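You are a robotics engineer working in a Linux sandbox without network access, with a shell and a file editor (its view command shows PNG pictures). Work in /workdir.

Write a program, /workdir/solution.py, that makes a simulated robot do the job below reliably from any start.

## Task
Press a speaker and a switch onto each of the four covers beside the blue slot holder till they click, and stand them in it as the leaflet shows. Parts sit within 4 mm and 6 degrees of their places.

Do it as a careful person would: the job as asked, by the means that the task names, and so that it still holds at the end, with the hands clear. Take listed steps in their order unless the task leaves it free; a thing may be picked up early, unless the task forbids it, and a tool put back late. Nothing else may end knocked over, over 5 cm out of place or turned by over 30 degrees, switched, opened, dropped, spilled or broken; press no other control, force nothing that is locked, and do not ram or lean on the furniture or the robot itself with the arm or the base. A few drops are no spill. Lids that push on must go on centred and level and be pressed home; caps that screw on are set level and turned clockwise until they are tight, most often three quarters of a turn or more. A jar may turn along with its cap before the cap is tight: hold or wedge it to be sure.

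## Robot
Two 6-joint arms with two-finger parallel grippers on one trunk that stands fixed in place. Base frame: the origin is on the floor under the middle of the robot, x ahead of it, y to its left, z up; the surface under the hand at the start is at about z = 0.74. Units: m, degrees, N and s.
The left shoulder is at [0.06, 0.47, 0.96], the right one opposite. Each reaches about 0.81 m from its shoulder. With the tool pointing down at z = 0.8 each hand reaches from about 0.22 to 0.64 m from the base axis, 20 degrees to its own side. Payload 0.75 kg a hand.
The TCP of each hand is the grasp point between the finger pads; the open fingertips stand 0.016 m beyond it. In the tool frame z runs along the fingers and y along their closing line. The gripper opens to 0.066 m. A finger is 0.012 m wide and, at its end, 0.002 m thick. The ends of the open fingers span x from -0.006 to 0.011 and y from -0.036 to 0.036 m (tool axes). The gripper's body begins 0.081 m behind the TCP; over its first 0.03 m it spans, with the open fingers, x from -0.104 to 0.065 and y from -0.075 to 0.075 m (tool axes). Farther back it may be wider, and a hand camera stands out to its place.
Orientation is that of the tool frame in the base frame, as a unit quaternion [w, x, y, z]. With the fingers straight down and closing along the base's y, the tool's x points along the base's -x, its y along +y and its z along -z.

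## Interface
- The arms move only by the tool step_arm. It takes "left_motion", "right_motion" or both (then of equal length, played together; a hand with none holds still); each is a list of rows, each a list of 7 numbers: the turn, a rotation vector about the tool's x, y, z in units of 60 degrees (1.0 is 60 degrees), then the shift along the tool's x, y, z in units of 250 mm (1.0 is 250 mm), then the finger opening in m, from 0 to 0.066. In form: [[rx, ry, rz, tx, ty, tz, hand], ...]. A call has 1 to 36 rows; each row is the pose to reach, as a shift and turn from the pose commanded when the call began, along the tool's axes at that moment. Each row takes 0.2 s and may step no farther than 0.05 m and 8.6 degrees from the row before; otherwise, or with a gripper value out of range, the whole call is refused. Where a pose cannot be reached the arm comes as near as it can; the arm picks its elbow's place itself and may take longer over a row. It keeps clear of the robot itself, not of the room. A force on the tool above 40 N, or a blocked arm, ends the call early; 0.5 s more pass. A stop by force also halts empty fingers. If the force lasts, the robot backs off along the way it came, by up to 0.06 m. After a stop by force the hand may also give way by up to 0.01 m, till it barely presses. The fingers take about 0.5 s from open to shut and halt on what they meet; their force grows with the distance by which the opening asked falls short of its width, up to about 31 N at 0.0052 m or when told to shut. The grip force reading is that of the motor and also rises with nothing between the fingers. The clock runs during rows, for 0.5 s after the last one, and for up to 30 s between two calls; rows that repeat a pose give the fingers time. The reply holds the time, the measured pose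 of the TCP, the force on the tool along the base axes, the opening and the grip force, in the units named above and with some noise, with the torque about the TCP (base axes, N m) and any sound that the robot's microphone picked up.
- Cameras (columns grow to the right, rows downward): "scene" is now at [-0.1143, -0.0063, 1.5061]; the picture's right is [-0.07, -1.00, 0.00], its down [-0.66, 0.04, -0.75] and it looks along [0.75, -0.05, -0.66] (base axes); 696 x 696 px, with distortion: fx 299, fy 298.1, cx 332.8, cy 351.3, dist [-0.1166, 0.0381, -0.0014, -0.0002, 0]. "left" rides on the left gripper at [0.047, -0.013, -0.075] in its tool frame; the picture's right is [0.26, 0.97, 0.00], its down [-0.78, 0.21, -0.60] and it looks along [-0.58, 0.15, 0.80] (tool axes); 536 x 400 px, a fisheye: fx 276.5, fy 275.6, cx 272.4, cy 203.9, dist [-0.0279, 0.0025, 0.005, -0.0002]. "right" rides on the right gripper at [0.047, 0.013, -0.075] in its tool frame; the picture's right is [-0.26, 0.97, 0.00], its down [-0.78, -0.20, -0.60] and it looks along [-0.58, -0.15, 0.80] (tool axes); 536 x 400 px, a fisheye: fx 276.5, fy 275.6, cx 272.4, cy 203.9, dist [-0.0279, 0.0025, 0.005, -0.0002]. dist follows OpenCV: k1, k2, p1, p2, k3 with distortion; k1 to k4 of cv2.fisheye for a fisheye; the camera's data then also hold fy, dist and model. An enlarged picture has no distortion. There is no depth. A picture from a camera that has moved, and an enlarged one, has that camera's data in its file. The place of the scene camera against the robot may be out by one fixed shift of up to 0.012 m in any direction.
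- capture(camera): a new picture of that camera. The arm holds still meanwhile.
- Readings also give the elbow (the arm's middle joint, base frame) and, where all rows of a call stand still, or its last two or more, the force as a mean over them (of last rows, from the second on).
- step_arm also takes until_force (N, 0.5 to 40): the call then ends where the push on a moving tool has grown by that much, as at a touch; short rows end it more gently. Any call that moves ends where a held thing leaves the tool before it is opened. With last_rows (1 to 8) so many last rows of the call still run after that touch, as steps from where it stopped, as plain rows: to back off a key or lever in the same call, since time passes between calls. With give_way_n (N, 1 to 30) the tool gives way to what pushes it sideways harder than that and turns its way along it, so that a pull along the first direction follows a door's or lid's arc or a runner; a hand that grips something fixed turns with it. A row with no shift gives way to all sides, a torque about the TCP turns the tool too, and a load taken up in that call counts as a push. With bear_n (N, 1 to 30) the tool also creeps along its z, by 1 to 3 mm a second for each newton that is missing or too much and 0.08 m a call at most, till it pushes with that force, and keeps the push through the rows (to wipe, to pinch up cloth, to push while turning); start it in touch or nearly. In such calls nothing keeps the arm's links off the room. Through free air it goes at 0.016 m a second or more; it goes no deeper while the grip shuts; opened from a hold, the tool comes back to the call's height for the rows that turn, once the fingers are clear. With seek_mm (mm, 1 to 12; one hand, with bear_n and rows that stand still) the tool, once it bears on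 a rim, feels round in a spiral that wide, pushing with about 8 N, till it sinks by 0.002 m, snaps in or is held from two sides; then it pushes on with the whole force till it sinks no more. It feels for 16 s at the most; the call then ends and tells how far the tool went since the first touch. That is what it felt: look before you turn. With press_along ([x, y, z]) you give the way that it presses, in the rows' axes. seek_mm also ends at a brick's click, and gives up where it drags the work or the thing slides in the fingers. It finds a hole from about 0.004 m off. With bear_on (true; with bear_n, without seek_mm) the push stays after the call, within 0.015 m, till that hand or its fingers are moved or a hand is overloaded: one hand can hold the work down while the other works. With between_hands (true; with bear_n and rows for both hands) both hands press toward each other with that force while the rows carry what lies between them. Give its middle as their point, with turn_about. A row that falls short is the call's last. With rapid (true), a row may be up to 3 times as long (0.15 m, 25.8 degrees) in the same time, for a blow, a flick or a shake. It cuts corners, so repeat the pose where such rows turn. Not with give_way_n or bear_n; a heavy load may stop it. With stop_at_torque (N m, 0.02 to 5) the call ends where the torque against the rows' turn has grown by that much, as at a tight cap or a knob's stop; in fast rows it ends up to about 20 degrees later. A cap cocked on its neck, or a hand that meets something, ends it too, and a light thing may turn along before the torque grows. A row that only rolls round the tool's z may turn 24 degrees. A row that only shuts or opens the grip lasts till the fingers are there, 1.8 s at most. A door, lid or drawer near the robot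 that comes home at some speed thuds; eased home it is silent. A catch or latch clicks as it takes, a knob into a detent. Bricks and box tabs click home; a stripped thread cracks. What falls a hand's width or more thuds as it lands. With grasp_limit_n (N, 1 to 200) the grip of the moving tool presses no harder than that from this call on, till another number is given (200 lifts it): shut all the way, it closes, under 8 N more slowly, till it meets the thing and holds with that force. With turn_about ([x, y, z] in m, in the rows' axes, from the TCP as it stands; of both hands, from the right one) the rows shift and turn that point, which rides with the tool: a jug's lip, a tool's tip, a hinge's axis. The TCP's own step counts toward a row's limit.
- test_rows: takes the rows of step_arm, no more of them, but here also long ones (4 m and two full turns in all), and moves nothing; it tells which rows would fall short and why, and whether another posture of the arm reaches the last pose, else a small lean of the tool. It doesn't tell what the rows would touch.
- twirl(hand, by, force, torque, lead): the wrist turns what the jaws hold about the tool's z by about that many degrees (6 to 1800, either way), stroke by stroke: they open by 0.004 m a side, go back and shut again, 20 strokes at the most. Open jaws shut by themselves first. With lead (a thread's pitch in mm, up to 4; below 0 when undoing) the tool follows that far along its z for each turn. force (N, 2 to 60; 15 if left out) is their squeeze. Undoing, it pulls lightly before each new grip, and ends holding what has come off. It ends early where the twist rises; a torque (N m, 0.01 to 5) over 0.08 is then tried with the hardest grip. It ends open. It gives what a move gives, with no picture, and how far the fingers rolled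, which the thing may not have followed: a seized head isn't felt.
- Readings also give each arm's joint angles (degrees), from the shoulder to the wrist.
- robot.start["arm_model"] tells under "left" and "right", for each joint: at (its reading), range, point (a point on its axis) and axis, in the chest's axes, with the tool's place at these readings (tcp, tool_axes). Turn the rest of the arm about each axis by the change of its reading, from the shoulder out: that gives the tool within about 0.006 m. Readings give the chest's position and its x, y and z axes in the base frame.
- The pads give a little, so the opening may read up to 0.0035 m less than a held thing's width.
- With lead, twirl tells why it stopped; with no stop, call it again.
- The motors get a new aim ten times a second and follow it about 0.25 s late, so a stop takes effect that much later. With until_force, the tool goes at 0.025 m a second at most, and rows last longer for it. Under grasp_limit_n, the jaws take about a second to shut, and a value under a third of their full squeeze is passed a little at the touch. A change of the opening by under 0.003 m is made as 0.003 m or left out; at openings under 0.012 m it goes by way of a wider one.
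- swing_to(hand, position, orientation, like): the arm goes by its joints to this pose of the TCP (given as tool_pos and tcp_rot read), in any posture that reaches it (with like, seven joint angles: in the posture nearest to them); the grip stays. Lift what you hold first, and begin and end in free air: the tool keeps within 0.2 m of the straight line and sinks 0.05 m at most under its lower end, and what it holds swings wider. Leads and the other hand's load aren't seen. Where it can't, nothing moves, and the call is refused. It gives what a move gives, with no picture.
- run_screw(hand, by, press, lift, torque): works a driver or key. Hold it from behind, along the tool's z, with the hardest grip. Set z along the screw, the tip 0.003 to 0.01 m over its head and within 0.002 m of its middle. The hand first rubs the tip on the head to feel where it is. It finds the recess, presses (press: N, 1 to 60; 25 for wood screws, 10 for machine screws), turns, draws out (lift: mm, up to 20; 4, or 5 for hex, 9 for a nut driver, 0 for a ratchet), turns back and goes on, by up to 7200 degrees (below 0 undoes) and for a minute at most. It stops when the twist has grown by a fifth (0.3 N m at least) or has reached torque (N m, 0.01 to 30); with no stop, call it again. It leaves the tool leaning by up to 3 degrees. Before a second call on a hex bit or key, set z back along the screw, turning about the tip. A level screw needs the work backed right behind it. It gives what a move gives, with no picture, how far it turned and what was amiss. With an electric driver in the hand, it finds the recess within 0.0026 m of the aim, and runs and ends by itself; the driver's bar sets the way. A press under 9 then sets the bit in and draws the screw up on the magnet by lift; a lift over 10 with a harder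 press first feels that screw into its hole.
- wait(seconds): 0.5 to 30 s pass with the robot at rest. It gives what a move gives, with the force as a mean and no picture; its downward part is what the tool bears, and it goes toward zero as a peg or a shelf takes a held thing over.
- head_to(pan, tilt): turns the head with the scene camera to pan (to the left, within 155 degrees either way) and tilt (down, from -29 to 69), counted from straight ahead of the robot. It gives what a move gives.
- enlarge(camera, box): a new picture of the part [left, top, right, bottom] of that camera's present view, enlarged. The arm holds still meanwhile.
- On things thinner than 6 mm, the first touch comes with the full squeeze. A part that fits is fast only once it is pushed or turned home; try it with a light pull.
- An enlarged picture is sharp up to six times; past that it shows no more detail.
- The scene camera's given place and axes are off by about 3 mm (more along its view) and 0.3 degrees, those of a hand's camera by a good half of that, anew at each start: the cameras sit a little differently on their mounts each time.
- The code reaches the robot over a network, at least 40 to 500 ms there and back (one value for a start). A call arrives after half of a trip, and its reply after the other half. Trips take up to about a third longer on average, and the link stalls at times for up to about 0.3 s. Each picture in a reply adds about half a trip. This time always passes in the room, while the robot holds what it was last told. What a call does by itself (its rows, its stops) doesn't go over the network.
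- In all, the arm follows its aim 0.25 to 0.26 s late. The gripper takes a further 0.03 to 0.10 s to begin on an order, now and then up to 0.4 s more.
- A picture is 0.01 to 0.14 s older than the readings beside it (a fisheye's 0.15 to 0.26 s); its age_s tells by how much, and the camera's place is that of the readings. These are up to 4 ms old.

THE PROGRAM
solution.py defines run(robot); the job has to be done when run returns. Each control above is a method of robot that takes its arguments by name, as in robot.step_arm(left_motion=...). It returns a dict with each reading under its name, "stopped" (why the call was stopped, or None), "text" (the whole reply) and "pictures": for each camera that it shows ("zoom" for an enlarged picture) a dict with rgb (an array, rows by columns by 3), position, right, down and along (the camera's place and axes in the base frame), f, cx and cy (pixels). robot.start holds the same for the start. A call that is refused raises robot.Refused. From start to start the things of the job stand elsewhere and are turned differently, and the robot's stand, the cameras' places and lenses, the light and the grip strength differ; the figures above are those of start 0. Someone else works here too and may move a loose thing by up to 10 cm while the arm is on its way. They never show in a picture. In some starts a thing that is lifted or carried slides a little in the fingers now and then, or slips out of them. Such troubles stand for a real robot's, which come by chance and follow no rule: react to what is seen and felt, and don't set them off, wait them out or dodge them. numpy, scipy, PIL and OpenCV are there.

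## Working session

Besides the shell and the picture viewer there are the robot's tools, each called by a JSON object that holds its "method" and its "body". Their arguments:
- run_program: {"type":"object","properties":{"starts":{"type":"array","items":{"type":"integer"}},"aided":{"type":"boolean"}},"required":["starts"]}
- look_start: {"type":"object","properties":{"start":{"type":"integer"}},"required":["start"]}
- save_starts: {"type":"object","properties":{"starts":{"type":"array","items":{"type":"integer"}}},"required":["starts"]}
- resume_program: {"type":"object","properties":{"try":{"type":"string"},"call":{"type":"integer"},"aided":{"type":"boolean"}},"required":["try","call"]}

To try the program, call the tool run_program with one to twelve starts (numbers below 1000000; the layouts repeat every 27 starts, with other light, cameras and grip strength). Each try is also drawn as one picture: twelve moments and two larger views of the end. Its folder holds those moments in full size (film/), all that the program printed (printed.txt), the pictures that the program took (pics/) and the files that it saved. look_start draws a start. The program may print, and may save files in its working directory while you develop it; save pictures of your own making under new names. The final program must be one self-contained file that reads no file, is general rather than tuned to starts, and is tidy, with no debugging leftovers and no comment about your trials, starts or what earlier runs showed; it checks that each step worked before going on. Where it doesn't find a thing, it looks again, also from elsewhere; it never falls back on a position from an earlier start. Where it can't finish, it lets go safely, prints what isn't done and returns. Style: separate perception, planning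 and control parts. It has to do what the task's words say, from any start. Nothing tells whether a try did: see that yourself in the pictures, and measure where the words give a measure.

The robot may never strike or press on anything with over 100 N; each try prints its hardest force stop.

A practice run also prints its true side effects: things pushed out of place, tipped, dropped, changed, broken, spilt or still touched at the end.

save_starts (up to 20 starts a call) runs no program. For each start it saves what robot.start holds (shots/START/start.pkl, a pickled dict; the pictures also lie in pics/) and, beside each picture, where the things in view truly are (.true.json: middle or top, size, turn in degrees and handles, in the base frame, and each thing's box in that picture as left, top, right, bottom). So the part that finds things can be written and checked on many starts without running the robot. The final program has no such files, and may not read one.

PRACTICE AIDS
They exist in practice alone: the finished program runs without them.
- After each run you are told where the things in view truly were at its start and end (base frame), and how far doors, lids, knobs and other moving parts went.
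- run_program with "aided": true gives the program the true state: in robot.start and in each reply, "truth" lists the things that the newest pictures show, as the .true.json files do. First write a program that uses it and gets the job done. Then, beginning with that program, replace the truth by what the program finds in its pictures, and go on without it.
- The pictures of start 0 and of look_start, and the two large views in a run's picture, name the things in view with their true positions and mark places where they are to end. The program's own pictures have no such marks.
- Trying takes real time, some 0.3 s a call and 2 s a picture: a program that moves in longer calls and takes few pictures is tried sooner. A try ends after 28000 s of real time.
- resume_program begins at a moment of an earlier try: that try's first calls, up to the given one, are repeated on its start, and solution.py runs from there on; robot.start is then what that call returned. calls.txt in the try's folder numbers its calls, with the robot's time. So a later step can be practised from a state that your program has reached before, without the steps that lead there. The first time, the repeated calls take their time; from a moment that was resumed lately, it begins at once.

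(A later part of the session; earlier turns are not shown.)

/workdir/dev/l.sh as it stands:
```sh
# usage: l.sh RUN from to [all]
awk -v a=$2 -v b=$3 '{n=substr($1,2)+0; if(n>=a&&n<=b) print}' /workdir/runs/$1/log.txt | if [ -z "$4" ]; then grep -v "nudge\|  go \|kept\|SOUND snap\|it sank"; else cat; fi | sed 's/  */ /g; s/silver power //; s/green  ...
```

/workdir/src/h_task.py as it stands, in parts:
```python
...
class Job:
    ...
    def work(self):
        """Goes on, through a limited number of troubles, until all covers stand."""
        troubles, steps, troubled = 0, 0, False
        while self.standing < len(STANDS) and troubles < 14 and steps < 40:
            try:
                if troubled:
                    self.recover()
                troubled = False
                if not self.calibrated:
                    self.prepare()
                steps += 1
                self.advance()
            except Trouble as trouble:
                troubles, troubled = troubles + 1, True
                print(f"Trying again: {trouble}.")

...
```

{"method": "run_program", "body": {"starts": [0,3,5,6,9,12], "aided": true}}

```text
start 0: the program ran to its end; ended at 443 s after 248 calls; force stops 0; side effects: wj cover0 is still touched; picture: runs/048_start0/film.png
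truly, at the start (base frame, m): bare safe cover middle [0.399, -0.056, 0.749], turned -87.0 degrees; bare safe cover middle [0.402, -0.232, 0.749], turned -159.0 degrees; bare safe cover middle [0.603, -0.055, 0.749], turned -84.0 degrees; bare safe cover middle [0.626, -0.212, 0.749], turned -93.0 degrees; green safe speaker middle [0.4, 0.172, 0.756], turned -90.0 degrees; silver power switch middle [0.307, 0.181, 0.743], turned -80.0 degrees; green safe speaker middle [0.4, 0.136, 0.756], turned -90.0 degrees; silver power switch middle [0.302, 0.112, 0.743], turned 73.0 degrees; green safe speaker middle [0.4, 0.1, 0.756], turned -90.0 degrees; silver power switch middle [0.302, 0.053, 0.743], turned 77.0 degrees; green safe speaker middle [0.4, 0.064, 0.756], turned -90.0 degrees; silver power switch middle [0.358, 0.064, 0.757], turned -90.0 degrees; white parts board middle [0.378, 0.118, 0.747], turned -90.0 degrees; grey tray middle [0.415, 0.305, 0.751], turned -90.0 degrees
truly, at the end (base frame, m): bare safe cover middle [0.404, 0.11, 0.818], turned -90.0 degrees; bare safe cover middle [0.402, -0.232, 0.749], turned -159.0 degrees; bare safe cover middle [0.603, -0.055, 0.749], turned -84.0 degrees; bare safe cover middle [0.626, -0.212, 0.749], turned -93.0 degrees; green safe speaker middle [0.4, 0.172, 0.756], turned -90.0 degrees; silver power switch middle [0.307, 0.181, 0.743], turned -80.0 degrees; green safe speaker middle [0.4, 0.136, 0.756], turned -90.0 degrees; silver power switch middle [0.302, 0.112, 0.743], turned 73.0 degrees; green safe speaker middle [0.4, 0.1, 0.756], turned -90.0 degrees; silver power switch middle [0.302, 0.053, 0.743], turned 77.0 degrees; green safe speaker middle [0.4, 0.064, 0.756], turned -90.0 degrees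; silver power switch middle [0.358, 0.064, 0.757], turned -90.0 degrees; white parts board middle [0.378, 0.118, 0.747], turned -90.0 degrees; grey tray middle [0.415, 0.305, 0.751], turned -90.0 degrees; green circuit board middle [0.535, -0.467, 0.752], turned -90.0 degrees; green test cell middle [0.66, 0.34, 0.765], turned -90.0 degrees

start 3: the program ran to its end; ended at 443 s after 285 calls; force stops 0; side effects: none; picture: runs/048_start3/film.png
truly, at the start (base frame, m): bare safe cover middle [0.398, 0.041, 0.749], turned -95.0 degrees; bare safe cover middle [0.405, -0.115, 0.749], turned -90.0 degrees; bare safe cover middle [0.604, 0.04, 0.749], turned -92.0 degrees; bare safe cover middle [0.585, -0.115, 0.749], turned -90.0 degrees; green safe speaker middle [0.417, 0.274, 0.756], turned -94.0 degrees; silver power switch middle [0.362, 0.286, 0.749], turned 83.0 degrees; green safe speaker middle [0.415, 0.238, 0.756], turned -94.0 degrees; silver power switch middle [0.31, 0.25, 0.743], turned 16.0 degrees; green safe speaker middle [0.412, 0.202, 0.756], turned -94.0 degrees; silver power switch middle [0.31, 0.144, 0.743], turned 17.0 degrees; green safe speaker middle [0.409, 0.166, 0.756], turned -94.0 degrees; silver power switch middle [0.305, 0.2, 0.743], turned 156.0 degrees; white parts board middle [0.391, 0.221, 0.747], turned -94.0 degrees; grey tray middle [0.415, 0.405, 0.751], turned -90.0 degrees; green test cell middle [0.66, 0.44, 0.765], turned -90.0 degrees; green test cell middle [0.615, 0.53, 0.765], turned -90.0 degrees
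truly, at the end (base frame, m): bare safe cover middle [0.626, 0.211, 0.821], turned -90.0 degrees; bare safe cover middle [0.402, 0.18, 0.772], turned -90.0 degrees; bare safe cover middle [0.604, 0.04, 0.749], turned -92.0 degrees; bare safe cover middle [0.585, -0.115, 0.749], turned -90.0 degrees; green safe speaker middle [0.417, 0.274, 0.756], turned -94.0 degrees; silver power switch middle [0.362, 0.286, 0.749], turned 74.0 degrees; green safe speaker middle [0.415, 0.238, 0.756], turned -94.0 degrees; silver power switch middle [0.31, 0.25, 0.743], turned 16.0 degrees; green safe speaker middle [0.394, 0.184, 0.749], turned 121.0 degrees; silver power switch middle [0.31, 0.144, 0.743], turned 17.0 degrees; green safe speaker middle [0.409, 0.166, 0.756], turned -94.0 degrees; silver power switch middle [0.305, 0.2, 0.743], turned 156.0 degrees; grey tray middle [0.415, 0.405, 0.751], turned -90.0 degrees; white parts board middle [0.391, 0.221, 0.747], turned -94.0 degrees; red door shell middle [0.535, -0.534, 0.748], turned -90.0 degrees; green circuit board middle [0.535, -0.367, 0.752], turned -90.0 degrees

start 5: the program ran to its end; ended at 708 s after 428 calls; force stops 0; side effects: wj cover2 is still touched; picture: runs/048_start5/film.png
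truly, at the start (base frame, m): bare safe cover middle [0.385, -0.058, 0.749], turned -85.0 degrees; bare safe cover middle [0.393, -0.211, 0.749], turned -93.0 degrees; bare safe cover middle [0.599, -0.056, 0.749], turned -93.0 degrees; bare safe cover middle [0.594, -0.21, 0.749], turned -93.0 degrees; green safe speaker middle [0.403, 0.165, 0.756], turned -92.0 degrees; silver power switch middle [0.361, 0.166, 0.757], turned -92.0 degrees; green safe speaker middle [0.402, 0.129, 0.756], turned -92.0 degrees; silver power switch middle [0.301, 0.211, 0.743], turned 30.0 degrees; green safe speaker middle [0.401, 0.093, 0.756], turned -92.0 degrees; silver power switch middle [0.331, 0.097, 0.747], turned -170.0 degrees; green safe speaker middle [0.4, 0.057, 0.756], turned -92.0 degrees; silver power switch middle [0.305, 0.049, 0.743], turned -52.0 degrees; grey tray middle [0.415, 0.305, 0.751], turned -90.0 degrees; white parts board middle [0.38, 0.112, 0.747], turned -92.0 degrees; green test cell middle [0.66, 0.34, 0.765], turned -90.0 degrees; green test cell middle [0.615, 0.43, 0.765], turned -90.0 degrees
truly, at the end (base frame, m): bare safe cover middle [0.626, 0.111, 0.821], turned -90.0 degrees; bare safe cover middle [0.581, 0.111, 0.821], turned -90.0 degrees; bare safe cover middle [0.497, 0.109, 0.849], turned -88.0 degrees; bare safe cover middle [0.536, 0.111, 0.821], turned -90.0 degrees; green safe speaker middle [0.403, 0.168, 0.756], turned -92.0 degrees; silver power switch middle [0.361, 0.168, 0.757], turned -91.0 degrees; green safe speaker middle [0.405, 0.148, 0.752], turned -77.0 degrees; silver power switch middle [0.301, 0.211, 0.743], turned 30.0 degrees; green safe speaker middle [0.402, 0.119, 0.754], turned -111.0 degrees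; silver power switch middle [0.331, 0.097, 0.747], turned 179.0 degrees; green safe speaker middle [0.416, 0.035, 0.747], turned -128.0 degrees; silver power switch middle [0.305, 0.049, 0.743], turned -52.0 degrees; white parts board middle [0.379, 0.114, 0.747], turned -91.0 degrees; grey tray middle [0.415, 0.305, 0.751], turned -90.0 degrees; green test cell middle [0.66, 0.34, 0.765], turned -90.0 degrees; green circuit board middle [0.535, -0.467, 0.752], turned -90.0 degrees

start 6: the program ran to its end; ended at 728 s after 394 calls; force stops 0; side effects: none; picture: runs/048_start6/film.png
truly, at the start (base frame, m): bare safe cover middle [0.344, -0.006, 0.749], turned -93.0 degrees; bare safe cover middle [0.332, -0.153, 0.749], turned -88.0 degrees; bare safe cover middle [0.541, -0.026, 0.749], turned -129.0 degrees; bare safe cover middle [0.563, -0.238, 0.749], turned 68.0 degrees; green safe speaker middle [0.36, 0.219, 0.756], turned -85.0 degrees; silver power switch middle [0.299, 0.205, 0.749], turned 175.0 degrees; green safe speaker middle [0.363, 0.183, 0.756], turned -85.0 degrees; silver power switch middle [0.252, 0.284, 0.743], turned -168.0 degrees; green safe speaker middle [0.366, 0.147, 0.756], turned -85.0 degrees; silver power switch middle [0.311, 0.096, 0.752], turned -81.0 degrees; green safe speaker middle [0.369, 0.111, 0.756], turned -85.0 degrees; silver power switch middle [0.258, 0.1, 0.743], turned 21.0 degrees; grey tray middle [0.365, 0.355, 0.751], turned -90.0 degrees; white parts board middle [0.342, 0.163, 0.747], turned -85.0 degrees; green test cell middle [0.61, 0.39, 0.765], turned -90.0 degrees; green test cell middle [0.565, 0.48, 0.765], turned -90.0 degrees
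truly, at the end (base frame, m): bare safe cover middle [0.576, 0.161, 0.821], turned -90.0 degrees; bare safe cover middle [0.531, 0.161, 0.821], turned -90.0 degrees; bare safe cover middle [0.441, 0.161, 0.821], turned -90.0 degrees; bare safe cover middle [0.486, 0.162, 0.821], turned -90.0 degrees; green safe speaker middle [0.36, 0.219, 0.756], turned -85.0 degrees; silver power switch middle [0.299, 0.205, 0.749], turned 166.0 degrees; green safe speaker middle [0.363, 0.183, 0.756], turned -85.0 degrees; silver power switch middle [0.252, 0.284, 0.743], turned -168.0 degrees; green safe speaker middle [0.366, 0.147, 0.756], turned -85.0 degrees; silver power switch middle [0.121, 0.141, 0.049], turned 10.0 degrees; green safe speaker middle [0.369, 0.111, 0.756], turned -85.0 degrees; silver power switch middle [0.258, 0.1, 0.743], turned 21.0 degrees; grey tray middle [0.365, 0.355, 0.751], turned -90.0 degrees; yellow cloth middle [0.402, 0.587, 0.756], its own corners [[0.371, 0.669, 0.741], [0.322, 0.581, 0.76], [0.366, 0.483, 0.741], [0.487, 0.593, 0.741]], 30% lying open; green circuit board middle [0.485, -0.417, 0.752], turned -90.0 degrees; red door shell middle [0.485, -0.584, 0.748], turned -90.0 degrees

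start 9: the program ran to its end; ended at 464 s after 249 calls; force stops 0; side effects: none; picture: runs/048_start9/film.png
truly, at the start (base frame, m): bare safe cover middle [0.411, -0.111, 0.749], turned -89.0 degrees; bare safe cover middle [0.405, -0.265, 0.749], turned -90.0 degrees; bare safe cover middle [0.623, -0.145, 0.749], turned -88.0 degrees; bare safe cover middle [0.601, -0.343, 0.749], turned 81.0 degrees; green safe speaker middle [0.419, 0.105, 0.756], turned -98.0 degrees; silver power switch middle [0.351, 0.125, 0.747], turned 172.0 degrees; green safe speaker middle [0.414, 0.07, 0.756], turned -98.0 degrees; silver power switch middle [0.373, 0.075, 0.757], turned -98.0 degrees; green safe speaker middle [0.409, 0.034, 0.756], turned -98.0 degrees; silver power switch middle [0.304, 0.029, 0.743], turned -98.0 degrees; green safe speaker middle [0.404, -0.002, 0.756], turned -98.0 degrees; silver power switch middle [0.363, 0.004, 0.757], turned -98.0 degrees; white parts board middle [0.39, 0.055, 0.747], turned -98.0 degrees; grey tray middle [0.415, 0.255, 0.751], turned -90.0 degrees; green test cell middle [0.66, 0.29, 0.765], turned -90.0 degrees
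truly, at the end (base frame, m): bare safe cover middle [0.363, -0.094, 0.749], turned 80.0 degrees; bare safe cover middle [0.405, -0.265, 0.749], turned -90.0 degrees; bare safe cover middle [0.623, -0.145, 0.749], turned -88.0 degrees; bare safe cover middle [0.601, -0.343, 0.749], turned 81.0 degrees; green safe speaker middle [0.419, 0.105, 0.756], turned -98.0 degrees; silver power switch middle [0.351, 0.125, 0.747], turned 172.0 degrees; green safe speaker middle [0.414, 0.07, 0.756], turned -98.0 degrees; silver power switch middle [0.373, 0.075, 0.757], turned -98.0 degrees; green safe speaker middle [0.409, 0.034, 0.756], turned -98.0 degrees; silver power switch middle [0.304, 0.029, 0.743], turned -98.0 degrees; green safe speaker middle [0.404, -0.002, 0.756], turned -98.0 degrees; silver power switch middle [0.363, 0.004, 0.757], turned -98.0 degrees; yellow cloth middle [0.452, 0.487, 0.756], its own corners [[0.421, 0.569, 0.741], [0.372, 0.482, 0.76], [0.416, 0.383, 0.741], [0.537, 0.493, 0.741]], 30% lying open; green circuit board middle [0.535, -0.517, 0.752], turned -90.0 degrees; grey tray middle [0.415, 0.255, 0.751], turned -90.0 degrees; black loupe middle [0.615, 0.44, 0.755], turned -90.0 degrees

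start 12: the program ran to its end; ended at 632 s after 357 calls; force stops 0; side effects: none; picture: runs/048_start12/film.png
truly, at the start (base frame, m): bare safe cover middle [0.387, -0.06, 0.749], turned -90.0 degrees; bare safe cover middle [0.415, -0.214, 0.749], turned -92.0 degrees; bare safe cover middle [0.601, -0.064, 0.749], turned -3.0 degrees; bare safe cover middle [0.607, -0.255, 0.749], turned 150.0 degrees; green safe speaker middle [0.41, 0.179, 0.756], turned -88.0 degrees; silver power switch middle [0.315, 0.159, 0.743], turned -14.0 degrees; green safe speaker middle [0.412, 0.143, 0.756], turned -88.0 degrees; silver power switch middle [0.37, 0.142, 0.757], turned -88.0 degrees; green safe speaker middle [0.413, 0.108, 0.756], turned -88.0 degrees; silver power switch middle [0.317, 0.053, 0.743], turned -41.0 degrees; green safe speaker middle [0.414, 0.072, 0.756], turned -88.0 degrees; silver power switch middle [0.372, 0.07, 0.757], turned -88.0 degrees; white parts board middle [0.39, 0.125, 0.747], turned -88.0 degrees; grey tray middle [0.415, 0.305, 0.751], turned -90.0 degrees
truly, at the end (base frame, m): bare safe cover middle [0.626, 0.109, 0.821], turned -90.0 degrees; bare safe cover middle [0.581, 0.111, 0.821], turned -90.0 degrees; bare safe cover middle [0.601, -0.065, 0.749], turned -3.0 degrees; bare safe cover middle [0.5, 0.148, 0.788], turned -91.0 degrees; green safe speaker middle [0.41, 0.179, 0.756], turned -88.0 degrees; silver power switch middle [0.315, 0.159, 0.743], turned -14.0 degrees; green safe speaker middle [0.412, 0.143, 0.756], turned -88.0 degrees; silver power switch middle [0.37, 0.142, 0.757], turned -88.0 degrees; green safe speaker middle [0.413, 0.108, 0.756], turned -88.0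 degrees; silver power switch middle [0.317, 0.053, 0.743], turned -41.0 degrees; green safe speaker middle [0.414, 0.072, 0.756], turned -88.0 degrees; silver power switch middle [0.372, 0.07, 0.757], turned -88.0 degrees; grey tray middle [0.415, 0.305, 0.751], turned -90.0 degrees; white parts board middle [0.39, 0.125, 0.747], turned -88.0 degrees; green circuit board middle [0.535, -0.467, 0.752], turned -90.0 degrees; yellow cloth middle [0.452, 0.537, 0.756], its own corners [[0.421, 0.619, 0.741], [0.372, 0.531, 0.76], [0.416, 0.433, 0.741], [0.537, 0.543, 0.741]], 30% lying open
```

```bash
cd /workdir; for s in 0 3 5 6 9 12; do echo "== $s"; grep "XXX\|PRINT\|fallen \|plan_rescue\|Error\|raised NONE\|STOP" runs/048_start$s/log.txt | sed 's/  */ /g; s/Trying again: //' | grep -v provoked | cut -c1-135 | head -24; done
```

```text
== 0
[67 101s] PRINT the left arm cannot reach [455. 126. 925.].
[71 111s] XXX DROP cover fr 0.72 4 5 <[355.9 -42.2 748.1] 89> tilt 1
[80 122s] fit [80] fallen 0.97 207 [356. -44. 752.] yaw 90 slope 0 off [-0.4 1.2 0.6 -0. 0.4 -0. ]
[89 138s] fit [81, 83, 85, 89] fallen 0.86 694 [358. -45. 749.] yaw 90 slope 0 off [-0.3 -0.1 -0.5 0.1 -0.2 0.5]
[102 166s] PRINT the left arm cannot reach [456. 126. 925.].
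[124 207s] PRINT the left arm cannot reach [454. 126. 925.].
[144 246s] PRINT the left arm cannot reach [455. 128. 925.].
[164 284s] PRINT the left arm cannot reach [454. 128. 925.].
[186 325s] PRINT the left arm cannot reach [453. 127. 925.].
[206 363s] PRINT the left arm cannot reach [456. 127. 925.].
[228 404s] PRINT the left arm cannot reach [454. 128. 925.].
[248 443s] PRINT the left arm cannot reach [456. 126. 925.].
[248 443s] PRINT ABORT troubles
== 3
[63 89s] XXX DROP cover fr 0.46 8 17 <[468.9 209.4 873.9] -89> tilt 78
[72 100s] fit [72] fallen 0.72 123 [535. 252. 789.] yaw -107 slope 0 off [ 10.5 -14.5 18.2 0.2 -1.7 -0.9]
[81 116s] fit [73, 75, 77, 81] fallen 0.70 479 [537. 253. 787.] yaw -107 slope 0 off [ 0.9 0. -0.9 -0.1 -0.7 0. ]
[86 129s] fit [86] fallen 0.88 108 [537. 254. 786.] yaw -107 slope 0 off [-1.3 -0.2 -1. 0. -0.6 -0.1]
[137 212s] XXX DROP cover fr 0.90 10 11 <[408.2 209.5 811.4] -89> tilt 20
[146 223s] fit [146] fallen 0.84 147 [404. 179. 769.] yaw -90 slope 13 off [-1. 2. -2.4 0.9 0.2 -0.2]
[155 238s] fit [147, 149, 151, 155] fallen 0.80 554 [402. 178. 770.] yaw -90 slope 13 off [-0.6 1.2 -2.4 1.2 -0.4 -0.3]
[155 238s] PRINT the fallen cover is out of reach.
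[163 254s] fit [163] fallen 0.80 140 [404. 179. 769.] yaw -90 slope 13 off [-0.1 0.6 -0.5 1. -0.3 -0. ]
[172 269s] fit [164, 166, 168, 172] fallen 0.81 556 [402. 178. 770.] yaw -90 slope 14 off [-0. 1.9 -2.8 1.2 0.1 0.1]
[172 269s] PRINT the fallen cover is out of reach.
[180 284s] fit [180] fallen 0.82 143 [405. 179. 768.] yaw -90 slope 13 off [ 0.1 -5.5 4.1 0.5 -0.1 -0. ]
[189 300s] fit [181, 183, 185, 189] fallen 0.78 536 [402. 178. 770.] yaw -90 slope 13 off [-1. 2.5 -3.2 1.5 0.5 0.3]
[189 300s] PRINT the fallen cover is out of reach.
[212 339s] PRINT the next cover is not to be seen.
[235 372s] PRINT the next cover is not to be seen.
[258 405s] PRINT the next cover is not to be seen.
[267 414s] PRINT no cover can be brought to where both hands reach.
[285 442s] PRINT the next cover is not to be seen.
[285 442s] PRINT ABORT troubles
== 5
[66 100s] PRINT the left arm cannot reach [458. 129. 925.].
[69 106s] XXX DROP cover fr 0.99 20 19 <[359.4 -49.4 782.8] 90> tilt 0
[78 118s] fit [78] fallen 0.93 199 [362. -33. 751.] yaw 98 slope 0 off [-0.1 1.5 2.4 0.3 0. 0.1]
[87 133s] fit [79, 81, 83, 87] fallen 0.91 735 [364. -33. 749.] yaw 98 slope 0 off [-0.1 -0.5 -0.5 0.1 -0.4 0.3]
[102 164s] PRINT the left arm cannot reach [456. 128. 925.].
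[122 202s] PRINT the left arm cannot reach [458. 129. 925.].
[154 263s] STOP stopped in row 23 (left hand): the held thing left the tool; the commanded pose is now the measured one
[154 263s] PRINT left arm: stopped in row 23 (left hand): the held thing left the tool; the commanded pose is now the measured one.
[162 273s] fit [162] fallen 0.78 142 [399. 112. 772.] yaw -101 slope 6 off [-0.3 -2. 4.1 -1.3 -1.3 -0.1]
[171 288s] fit [163, 165, 167, 171] fallen 0.77 527 [400. 111. 772.] yaw -101 slope 5 off [-0.5 0.7 -0.8 0.1 0.7 0.1]
[176 300s] fit [176] fallen 0.94 115 [400. 111. 771.] yaw -101 slope 5 off [ 0. 0.3 -1. -0.3 -0.7 -0. ]
[202 338s] PRINT a cover is not where it was.
[236 393s] XXX DROP cover fr 0.65 18 27 <[405.9 51.2 834.9] -62> tilt 25
[245 404s] fit [245] fallen 0.61 134 [408. 7. 775.] yaw -35 slope 13 off [ 1.3 1.5 -2.9 -1.3 1.6 0.3]
[254 419s] fit [246, 248, 250, 254] fallen 0.66 507 [413. 7. 770.] yaw -36 slope 13 off [ 0.2 1. 0.9 -0.8 0.7 0.1]
[259 432s] fit [259] fallen 0.79 97 [413. 8. 768.] yaw -36 slope 12 off [-0.5 0.3 -2.7 -0.5 0.3 -0.4]
[320 531s] STOP stopped in row 18 (left hand): the held thing left the tool; the commanded pose is now the measured one
[320 531s] PRINT left arm: stopped in row 18 (left hand): the held thing left the tool; the commanded pose is now the measured one.
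[328 541s] fit [328] fallen 0.69 118 [402. -13. 759.] yaw -30 slope 4 off [ 0.3 -0.3 -0. -0.3 1.5 0.7]
[337 556s] fit [329, 331, 333, 337] fallen 0.75 544 [404. -13. 757.] yaw -30 slope 4 off [ 1.1 0.7 -1.1 -0.4 0.9 0.4]
[340 564s] fit [340] fallen 0.74 93 [404. -12. 755.] yaw -30 slope 4 off [ 0.2 0.9 -1.5 -0.5 0.5 -0.1]
[344 570s] XXX DROP cover fr 0.44 3 5 <[405.1 -11.2 782.9] -30> tilt 5
[353 581s] fit [353] fallen 0.65 112 [402. -12. 759.] yaw -30 slope 4 off [-0. -0.3 1.1 0.3 1.3 0.5]
[362 596s] fit [354, 356, 358, 362] fallen 0.74 541 [403. -13. 756.] yaw -30 slope 4 off [ 0.2 -0. -0. 1. 1.4 0.8]
== 6
[64 108s] PRINT the left arm cannot reach [408. 178. 925.].
[68 117s] XXX DROP cover fr 0.33 2 5 <[304.6 -7.5 756.2] 90> tilt 0
[77 130s] fit [77] fallen 0.88 190 [300. -8. 755.] yaw 90 slope 0 off [-0.3 4. 3.9 0.4 -0.5 0. ]
[86 147s] fit [78, 80, 82, 86] fallen 0.76 616 [304. -8. 749.] yaw 90 slope 0 off [ 0.7 0.8 -0.4 0.5 0. 0.4]
[99 178s] PRINT the left arm cannot reach [408. 179. 925.].
[124 227s] PRINT the left arm cannot reach [407. 179. 925.].
[139 254s] PRINT a cover is not where it was.
[200 368s] XXX DROP cover fr 0.98 16 16 <[506.4 157.5 873.4] -90> tilt 78
[209 380s] fit [209] fallen 0.68 123 [497. 189. 802.] yaw -88 slope 34 off [ 1.8 -2.3 12.3 0.1 -3.3 -0.2]
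[218 397s] fit [210, 212, 214, 218] fallen 0.61 384 [499. 190. 799.] yaw -87 slope 34 off [ 0.4 0.3 3. 1.6 -0.5 -0.4]
[223 412s] fit [223] fallen 0.87 108 [499. 190. 797.] yaw -89 slope 35 off [ 1.1 -0.2 -1.3 0.9 -2.3 -0.2]
[270 496s] XXX DROP cover fr 0.53 6 11 <[342.2 96.1 806.1] -64> tilt 15
[279 508s] fit [279] fallen 0.69 126 [322. 41. 764.] yaw -42 slope 7 off [ 3.9 2.3 -8.9 0.8 1.6 1.6]
[288 525s] fit [280, 282, 284, 288] fallen 0.75 551 [325. 41. 759.] yaw -42 slope 7 off [ 0.9 -0.6 0.4 0.4 0.9 0.9]
[293 540s] fit [293] fallen 0.81 100 [326. 41. 758.] yaw -42 slope 7 off [ 0.2 0.2 -0.6 -0. 0.5 -0.2]
[344 637s] XXX DROP cover fr 0.53 14 26 <[366.5 18.6 844.4] -25> tilt 26
[353 650s] fit [353] fallen 0.97 201 [352. -9. 754.] yaw -2 slope 0 off [-0.7 0.2 -0.1 1.1 -0.8 0.3]
[362 667s] fit [354, 356, 358, 362] fallen 0.84 658 [356. -9. 749.] yaw -2 slope 0 off [-0.9 0.2 0.8 0.1 0.3 -0.3]
[394 728s] PRINT Done: all covers stand in the holder, each with its speaker and switch.
== 9
[70 114s] PRINT the left arm cannot reach [459. 75. 925.].
[73 122s] XXX DROP cover fr 0.89 22 24 <[361. -91.9 787.1] 79> tilt 0
[82 134s] fit [82] fallen 0.94 201 [357. -91. 753.] yaw 80 slope 0 off [ 1. -0.8 -1.6 -0.4 -1.2 0.8]
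[91 150s] fit [83, 85, 87, 91] fallen 0.91 736 [360. -92. 750.] yaw 79 slope 0 off [-0.7 0.1 0.3 0.2 0.1 0. ]
[106 184s] PRINT the left arm cannot reach [458. 75. 925.].
[128 226s] PRINT the left hand is held up short of [ 313. -100. 761.].
[148 262s] PRINT the left arm cannot reach [456. 77. 926.].
[174 315s] PRINT the left arm cannot reach [457. 75. 925.].
[198 362s] PRINT the left arm cannot reach [456. 76. 925.].
[218 403s] PRINT the left arm cannot reach [459. 77. 925.].
[238 444s] PRINT the left arm cannot reach [460. 76. 925.].
[249 463s] PRINT no cover can be brought to where both hands reach.
[249 463s] PRINT ABORT troubles
== 12
[66 110s] XXX DROP cover fr 0.89 20 23 <[400.6 110.1 809.4] -96> tilt 18
[75 122s] fit [75] fallen 0.69 119 [384. 105. 777.] yaw -111 slope 7 off [ 3. -5.7 6.1 0.8 -0.3 -0.7]
[84 138s] fit [76, 78, 80, 84] fallen 0.67 467 [387. 104. 773.] yaw -111 slope 7 off [-0. 0.1 0. 1.6 0.7 0.2]
[89 152s] fit [89] fallen 0.83 102 [388. 105. 771.] yaw -111 slope 7 off [-0.8 0.8 -1.5 -0.4 -0.7 -0.1]
[117 198s] PRINT a cover is not where it was.
[159 276s] XXX DROP cover fr 0.31 1 4 <[580.5 112.6 849.3] -89> tilt 78
[168 289s] fit [168] fallen NONE [570. 76. 807.] yaw 176 slope 57 off [0. 0. 0. 0. 0. 0.]
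[177 305s] fit [169, 171, 173, 177] fallen 0.41 257 [580. 77. 794.] yaw 177 slope 41 off [-1.1 0. -1.8 1.9 -0.1 -0.9]
[182 321s] fit [182] fallen 0.41 64 [582. 78. 793.] yaw 177 slope 45 off [-0.9 -0.5 -2.2 -1. 4. -0.3]
[236 421s] XXX DROP cover fr 0.88 13 14 <[510.4 112.8 871.9] -89> tilt 78
[245 433s] fit [245] fallen 0.65 113 [501. 151. 788.] yaw -91 slope 0 off [ 0.3 -3.6 3.7 0.4 -1.7 -0.9]
[254 449s] fit [246, 248, 250, 254] fallen 0.61 423 [501. 150. 788.] yaw -91 slope 0 off [ 0. 0.5 -0.1 -0.9 -1.3 -0.5]
[254 449s] PRINT the fallen cover is out of reach.
[262 466s] fit [262] fallen 0.64 111 [499. 150. 790.] yaw -91 slope 0 off [ 2.7 -11.8 12.1 -0.4 -1.2 0.1]
[271 482s] fit [263, 265, 267, 271] fallen 0.62 425 [501. 150. 788.] yaw -91 slope 0 off [ 0.9 -0.8 0.6 0.4 -0.8 -0.4]
[271 482s] PRINT the fallen cover is out of reach.
[279 498s] fit [279] fallen 0.64 112 [501. 151. 788.] yaw -91 slope 0 off [ 0.6 -1.9 2.4 -0.6 -0.2 0.4]
[288 514s] fit [280, 282, 284, 288] fallen 0.61 419 [501. 150. 788.] yaw -91 slope 0 off [ 0.9 -0.2 -0.2 0.3 -0.6 -0. ]
[288 514s] PRINT the fallen cover is out of reach.
[311 557s] PRINT the next cover is not to be seen.
[334 594s] PRINT the next cover is not to be seen.
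[357 631s] PRINT the next cover is not to be seen.
[357 631s] PRINT ABORT troubles
```

```bash
cd /workdir && sh dev/l.sh 048_start0 62 67 all; sh dev/l.sh 048_start3 60 63 all;  sh dev/l.sh 048_start5 196 202 all; sh dev/l.sh 048_start6 134 139 all; sh dev/l.sh 048_start12 112 117 all; sh dev/l.sh 048_start9 120 128 all; sed -n 130,230p src/a_geometry.py | grep -n "def posture" -A32
```

```text
[62 91s] go left [309. -60. 773.] err [-0.4 1.5 -1.7] [0.4 0.3 0.5] q [ 63. 53. 62. 7. 54. -30.]
[63 92s] settle left [-0.6 1.9 -1.1] F [-3. 5.1 -0.2]
[63 92s] approach left 2.50 1.50 calls 2 err [-0.6 1.9 -1.1] own 
[63 92s] TAKE left cover<[356.2 -44.2 738.9] 89> G(w34.4 o54 t12 c0.5) 200
[64 94s] grip left (0, 200) -> 34.30 sag [ 0.4 -0.4 0.6]
[65 96s] go left [309. -58. 805.] err [-0.6 0.4 -3.1] [ 0.1 0.2 -0.2] q [ 63. 50. 62. 7. 57. -30.]
[66 96s] TRUE cover [358. -43. 792.] 89.00 0 [0.782, 0.801]
[66 96s] fit 66 raised 0.86 127 off [-1.6 -0.1 1.5 -0.2 0.4 -0.3]
[67 101s] go left [441. 126. 845.] err [-0.5 -0.7 -1.6] [-0.2 0.3 -0.1] q [ 51. 37. 80. -25. 60. 155.]
[67 101s] PRINT Trying again: the left arm cannot reach [455. 126. 925.].
[67 101s] RECOVER
[60 84s] go left [407. 77. 804.] err [ 1.7 -0.5 -0.4] [ 0.1 -0.2 0.1] q [ 47. 44. 71. 4. 65. -36.]
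[61 84s] TRUE cover [364. 56. 794.] -80.00 0 [0.784, 0.803]
[61 84s] fit 61 raised 0.70 82 off [ 0.1 0.2 0.6 -0.1 -0.5 -0.1]
[62 86s] go left [445. 222. 845.] err [-1.1 0.7 -1.2] [0.1 0.6 0.2] q [ 36. 21. 107. -16. 39. -42.]
[63 89s] XXX DROP cover fr 0.46 8 17 <[468.9 209.4 873.9] -89> tilt 78
[196 331s] TRUE cover [626. 111. 821.] -90.00 75 [0.746, 0.896]
[196 331s] kept k196 advance
[198 331s] SURVEY 1 [] (cover<[ 595.7 -208.4 740. ] -92> cover<[ 393.4 -211.2 740. ] -92> cover<[599.5 -54. 740. ] -92>) (board<[378.9 114.2 740. ] -9
[198 331s] plan_next_cover -> (bring cover<[ 393.4 -211.2 740. ] -92> <[360. -50. 740.] 90> right G(w34.4 o54 t0 c0.0)) cpu 0.8
[198 331s] TAKE_COVER right cover<[ 393.4 -211.2 740. ] -92> G(w34.4 o54 t0 c0.0)
[199 336s] go right [ 441. -201. 825.] err [-0.8 -0.1 -0.7] [-0.2 -0. 0.4] q [ 34. 32. 90. 3. 59. 125.]
[200 338s] go right [ 441. -201. 785.] err [ 0.1 -0.1 0.7] [-0.1 -0. 0.1] q [ 34. 36. 91. 3. 54. 125.]
[201 338s] TRUE cover [ 429. -173. 749.] -96.00 0 [0.74, 0.759]
[201 338s] fit 201 lying_cover 0.21 27 off [22.7 8.1 2.4 0.1 -0.1 4.3]
[202 338s] TRUE cover [ 429. -173. 749.] -96.00 0 [0.74, 0.759]
[202 338s] fit 202 lying_cover 0.03 4 off [-23.7 27.6 -2.7 0. 0. -8.6]
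[202 338s] PRINT Trying again: a cover is not where it was.
[202 338s] RECOVER
[135 246s] SURVEY 0 ['speaker', 'switch'] (cover<[540.2 -29.6 740. ] -129> cover<[ 561.1 -243.2 740. ] 67> cover<[ 329. -156.4 740. ] -88> cover<[303.
[135 246s] plan_next_cover -> (bring cover<[303.9 -6.1 740. ] 90> <[303.9 -6.1 740. ] 90> None None) cpu 0.2
[135 246s] kept k135 stand_cover
[135 246s] STAND_COVER cover<[303.9 -6.1 740. ] 90>
[135 246s] TAKE_COVER left cover<[303.9 -6.1 740. ] 90> G(w34.4 o54 t0 c0.0)
[136 252s] go left [257. -26. 825.] err [ 0.3 0.4 -0.4] [0.3 0. 0.2] q [ 70. 46. 64. -5. 71. -23.]
[137 254s] go left [257. -26. 785.] err [-1. 0.7 -2.1] [ 0.3 0.1 -0. ] q [ 70. 49. 66. -5. 65. -23.]
[138 254s] TRUE cover [355. 6. 749.] 94.00 0 [0.74, 0.759]
[138 254s] fit 138 lying_cover 0.00 0 off [11.7 -3.4 0. 0. 0. 0. ]
[139 254s] TRUE cover [355. 6. 749.] 94.00 0 [0.74, 0.759]
[139 254s] fit 139 lying_cover 0.29 40 off [ 11.8 -41.9 5.5 0. -0. 3.2]
[139 254s] PRINT Trying again: a cover is not where it was.
[139 254s] RECOVER
[113 190s] SURVEY 1 [] (cover<[ 414.7 -212.2 740. ] -91> cover<[601.4 -62.3 740. ] -3> cover<[ 606.3 -253.6 740. ] 150>) (board<[391.2 127.3 740. ] -8
[113 190s] plan_next_cover -> (bring cover<[ 414.7 -212.2 740. ] -91> <[360. -45. 740.] 90> right G(w34.4 o54 t0 c0.0)) cpu 1.5
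[113 190s] TAKE_COVER right cover<[ 414.7 -212.2 740. ] -91> G(w34.4 o54 t0 c0.0)
[114 197s] go right [ 462. -201. 825.] err [0.3 0.3 0.1] [-0.1 -0.1 0.3] q [ 35. 35. 84. -4. 61. 124.]
[115 198s] go right [ 462. -201. 785.] err [-0.7 0.2 -1.5] [-0.1 0.2 -0.2] q [ 35. 39. 85. -3. 56. 124.]
[116 198s] TRUE cover [ 436. -162. 749.] -86.00 0 [0.74, 0.759]
[116 198s] fit 116 lying_cover 0.07 9 off [15.6 3.8 1.6 0. -0.1 8.5]
[117 198s] TRUE cover [ 436. -162. 749.] -86.00 0 [0.74, 0.759]
[117 198s] fit 117 lying_cover 0.06 7 off [-33.2 37.9 -2.1 -0. -0. 0.3]
[117 198s] PRINT Trying again: a cover is not where it was.
[117 198s] RECOVER
[120 211s] TRUE cover [359. -92. 749.] 80.00 0 [0.74, 0.759]
[120 211s] fit 120 lying_cover 0.98 142 off [ 0.2 -1.7 -0.6 0.1 -0. -0.2]
[121 213s] go left [ 313. -100. 773.] err [-0.4 2. -4.2] [ 0.5 0.2 -0. ] q [ 62. 64. 40. 10. 68. -38.]
[122 215s] settle left [-1.2 0.7 -2. ] F [ 3.8 -7. -0.3]
[123 216s] go left [ 314. -101. 774.] err [ 1.3 -2.2 2.1] [-0. -0.1 -0.1] q [ 63. 65. 37. 10. 70. -38.]
[124 218s] settle left [ 0.7 1.5 -3.5] F [ 0.6 -0.6 -0.9]
[125 220s] go left [ 313. -101. 775.] err [-0.6 -0. 0.8] [ 0.2 0. -0. ] q [ 63. 64. 39. 10. 69. -38.]
[126 222s] settle left [-0. 1.6 -4.2] F [ 1.4 -1.9 -2.7]
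[127 224s] go left [ 313. -101. 776.] err [ 1.5 -4.6 8.3] [-0.9 -0.5 0.2] q [ 63. 64. 38. 10. 69. -37.]
[128 226s] settle left [ 1.6 -1.4 4.5] F [ 2.5 -5.6 0.5]
[128 226s] approach left 2.50 1.50 calls 8 err [ 1.5 -2.7 7.5] own 
[128 226s] PRINT Trying again: the left hand is held up short of [ 313. -100. 761.].
[128 226s] RECOVER
73:    def posture(self, target):
74-        """Joint angles for a pose with the elbow up and the wrist bent forward; None where it is out of reach."""
75-        x, y, z = apply(target, self.wrist) - self.shoulder
76-        a, b, out = self.upper_arm, self.forearm, complex(z, np.hypot(x, y))
77-        cosine = (abs(out) ** 2 - abs(a) ** 2 - abs(b) ** 2) / (2 * abs(a * b))
78-        if abs(cosine) > 1:
79-            return None
80-        swivel, elbow = np.arctan2(y, x), np.arccos(cosine) + np.angle(a / b)
81-        shoulder = np.angle(out / (a + b * np.exp(1j * elbow)))
82-        M = rot((0, -np.degrees(shoulder + elbow), 0)) @ rot((0, 0, -np.degrees(swivel))) @ target[:3, :3]
83-        rolls = self.handedness * np.array([swivel, np.arctan2(M[1, 2], M[0, 2]), np.arctan2(M[2, 1], -M[2, 0])])
84-        return np.degrees([rolls[0], shoulder, elbow, rolls[1], np.arccos(np.clip(M[2, 2], -1, 1)), rolls[2]])
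85-
86-    def room(self, q):
87-        """Degrees left to the nearest joint limit."""
88-        return np.minimum(q - self.limits[:, 0], self.limits[:, 1] - q).min()
89-
```

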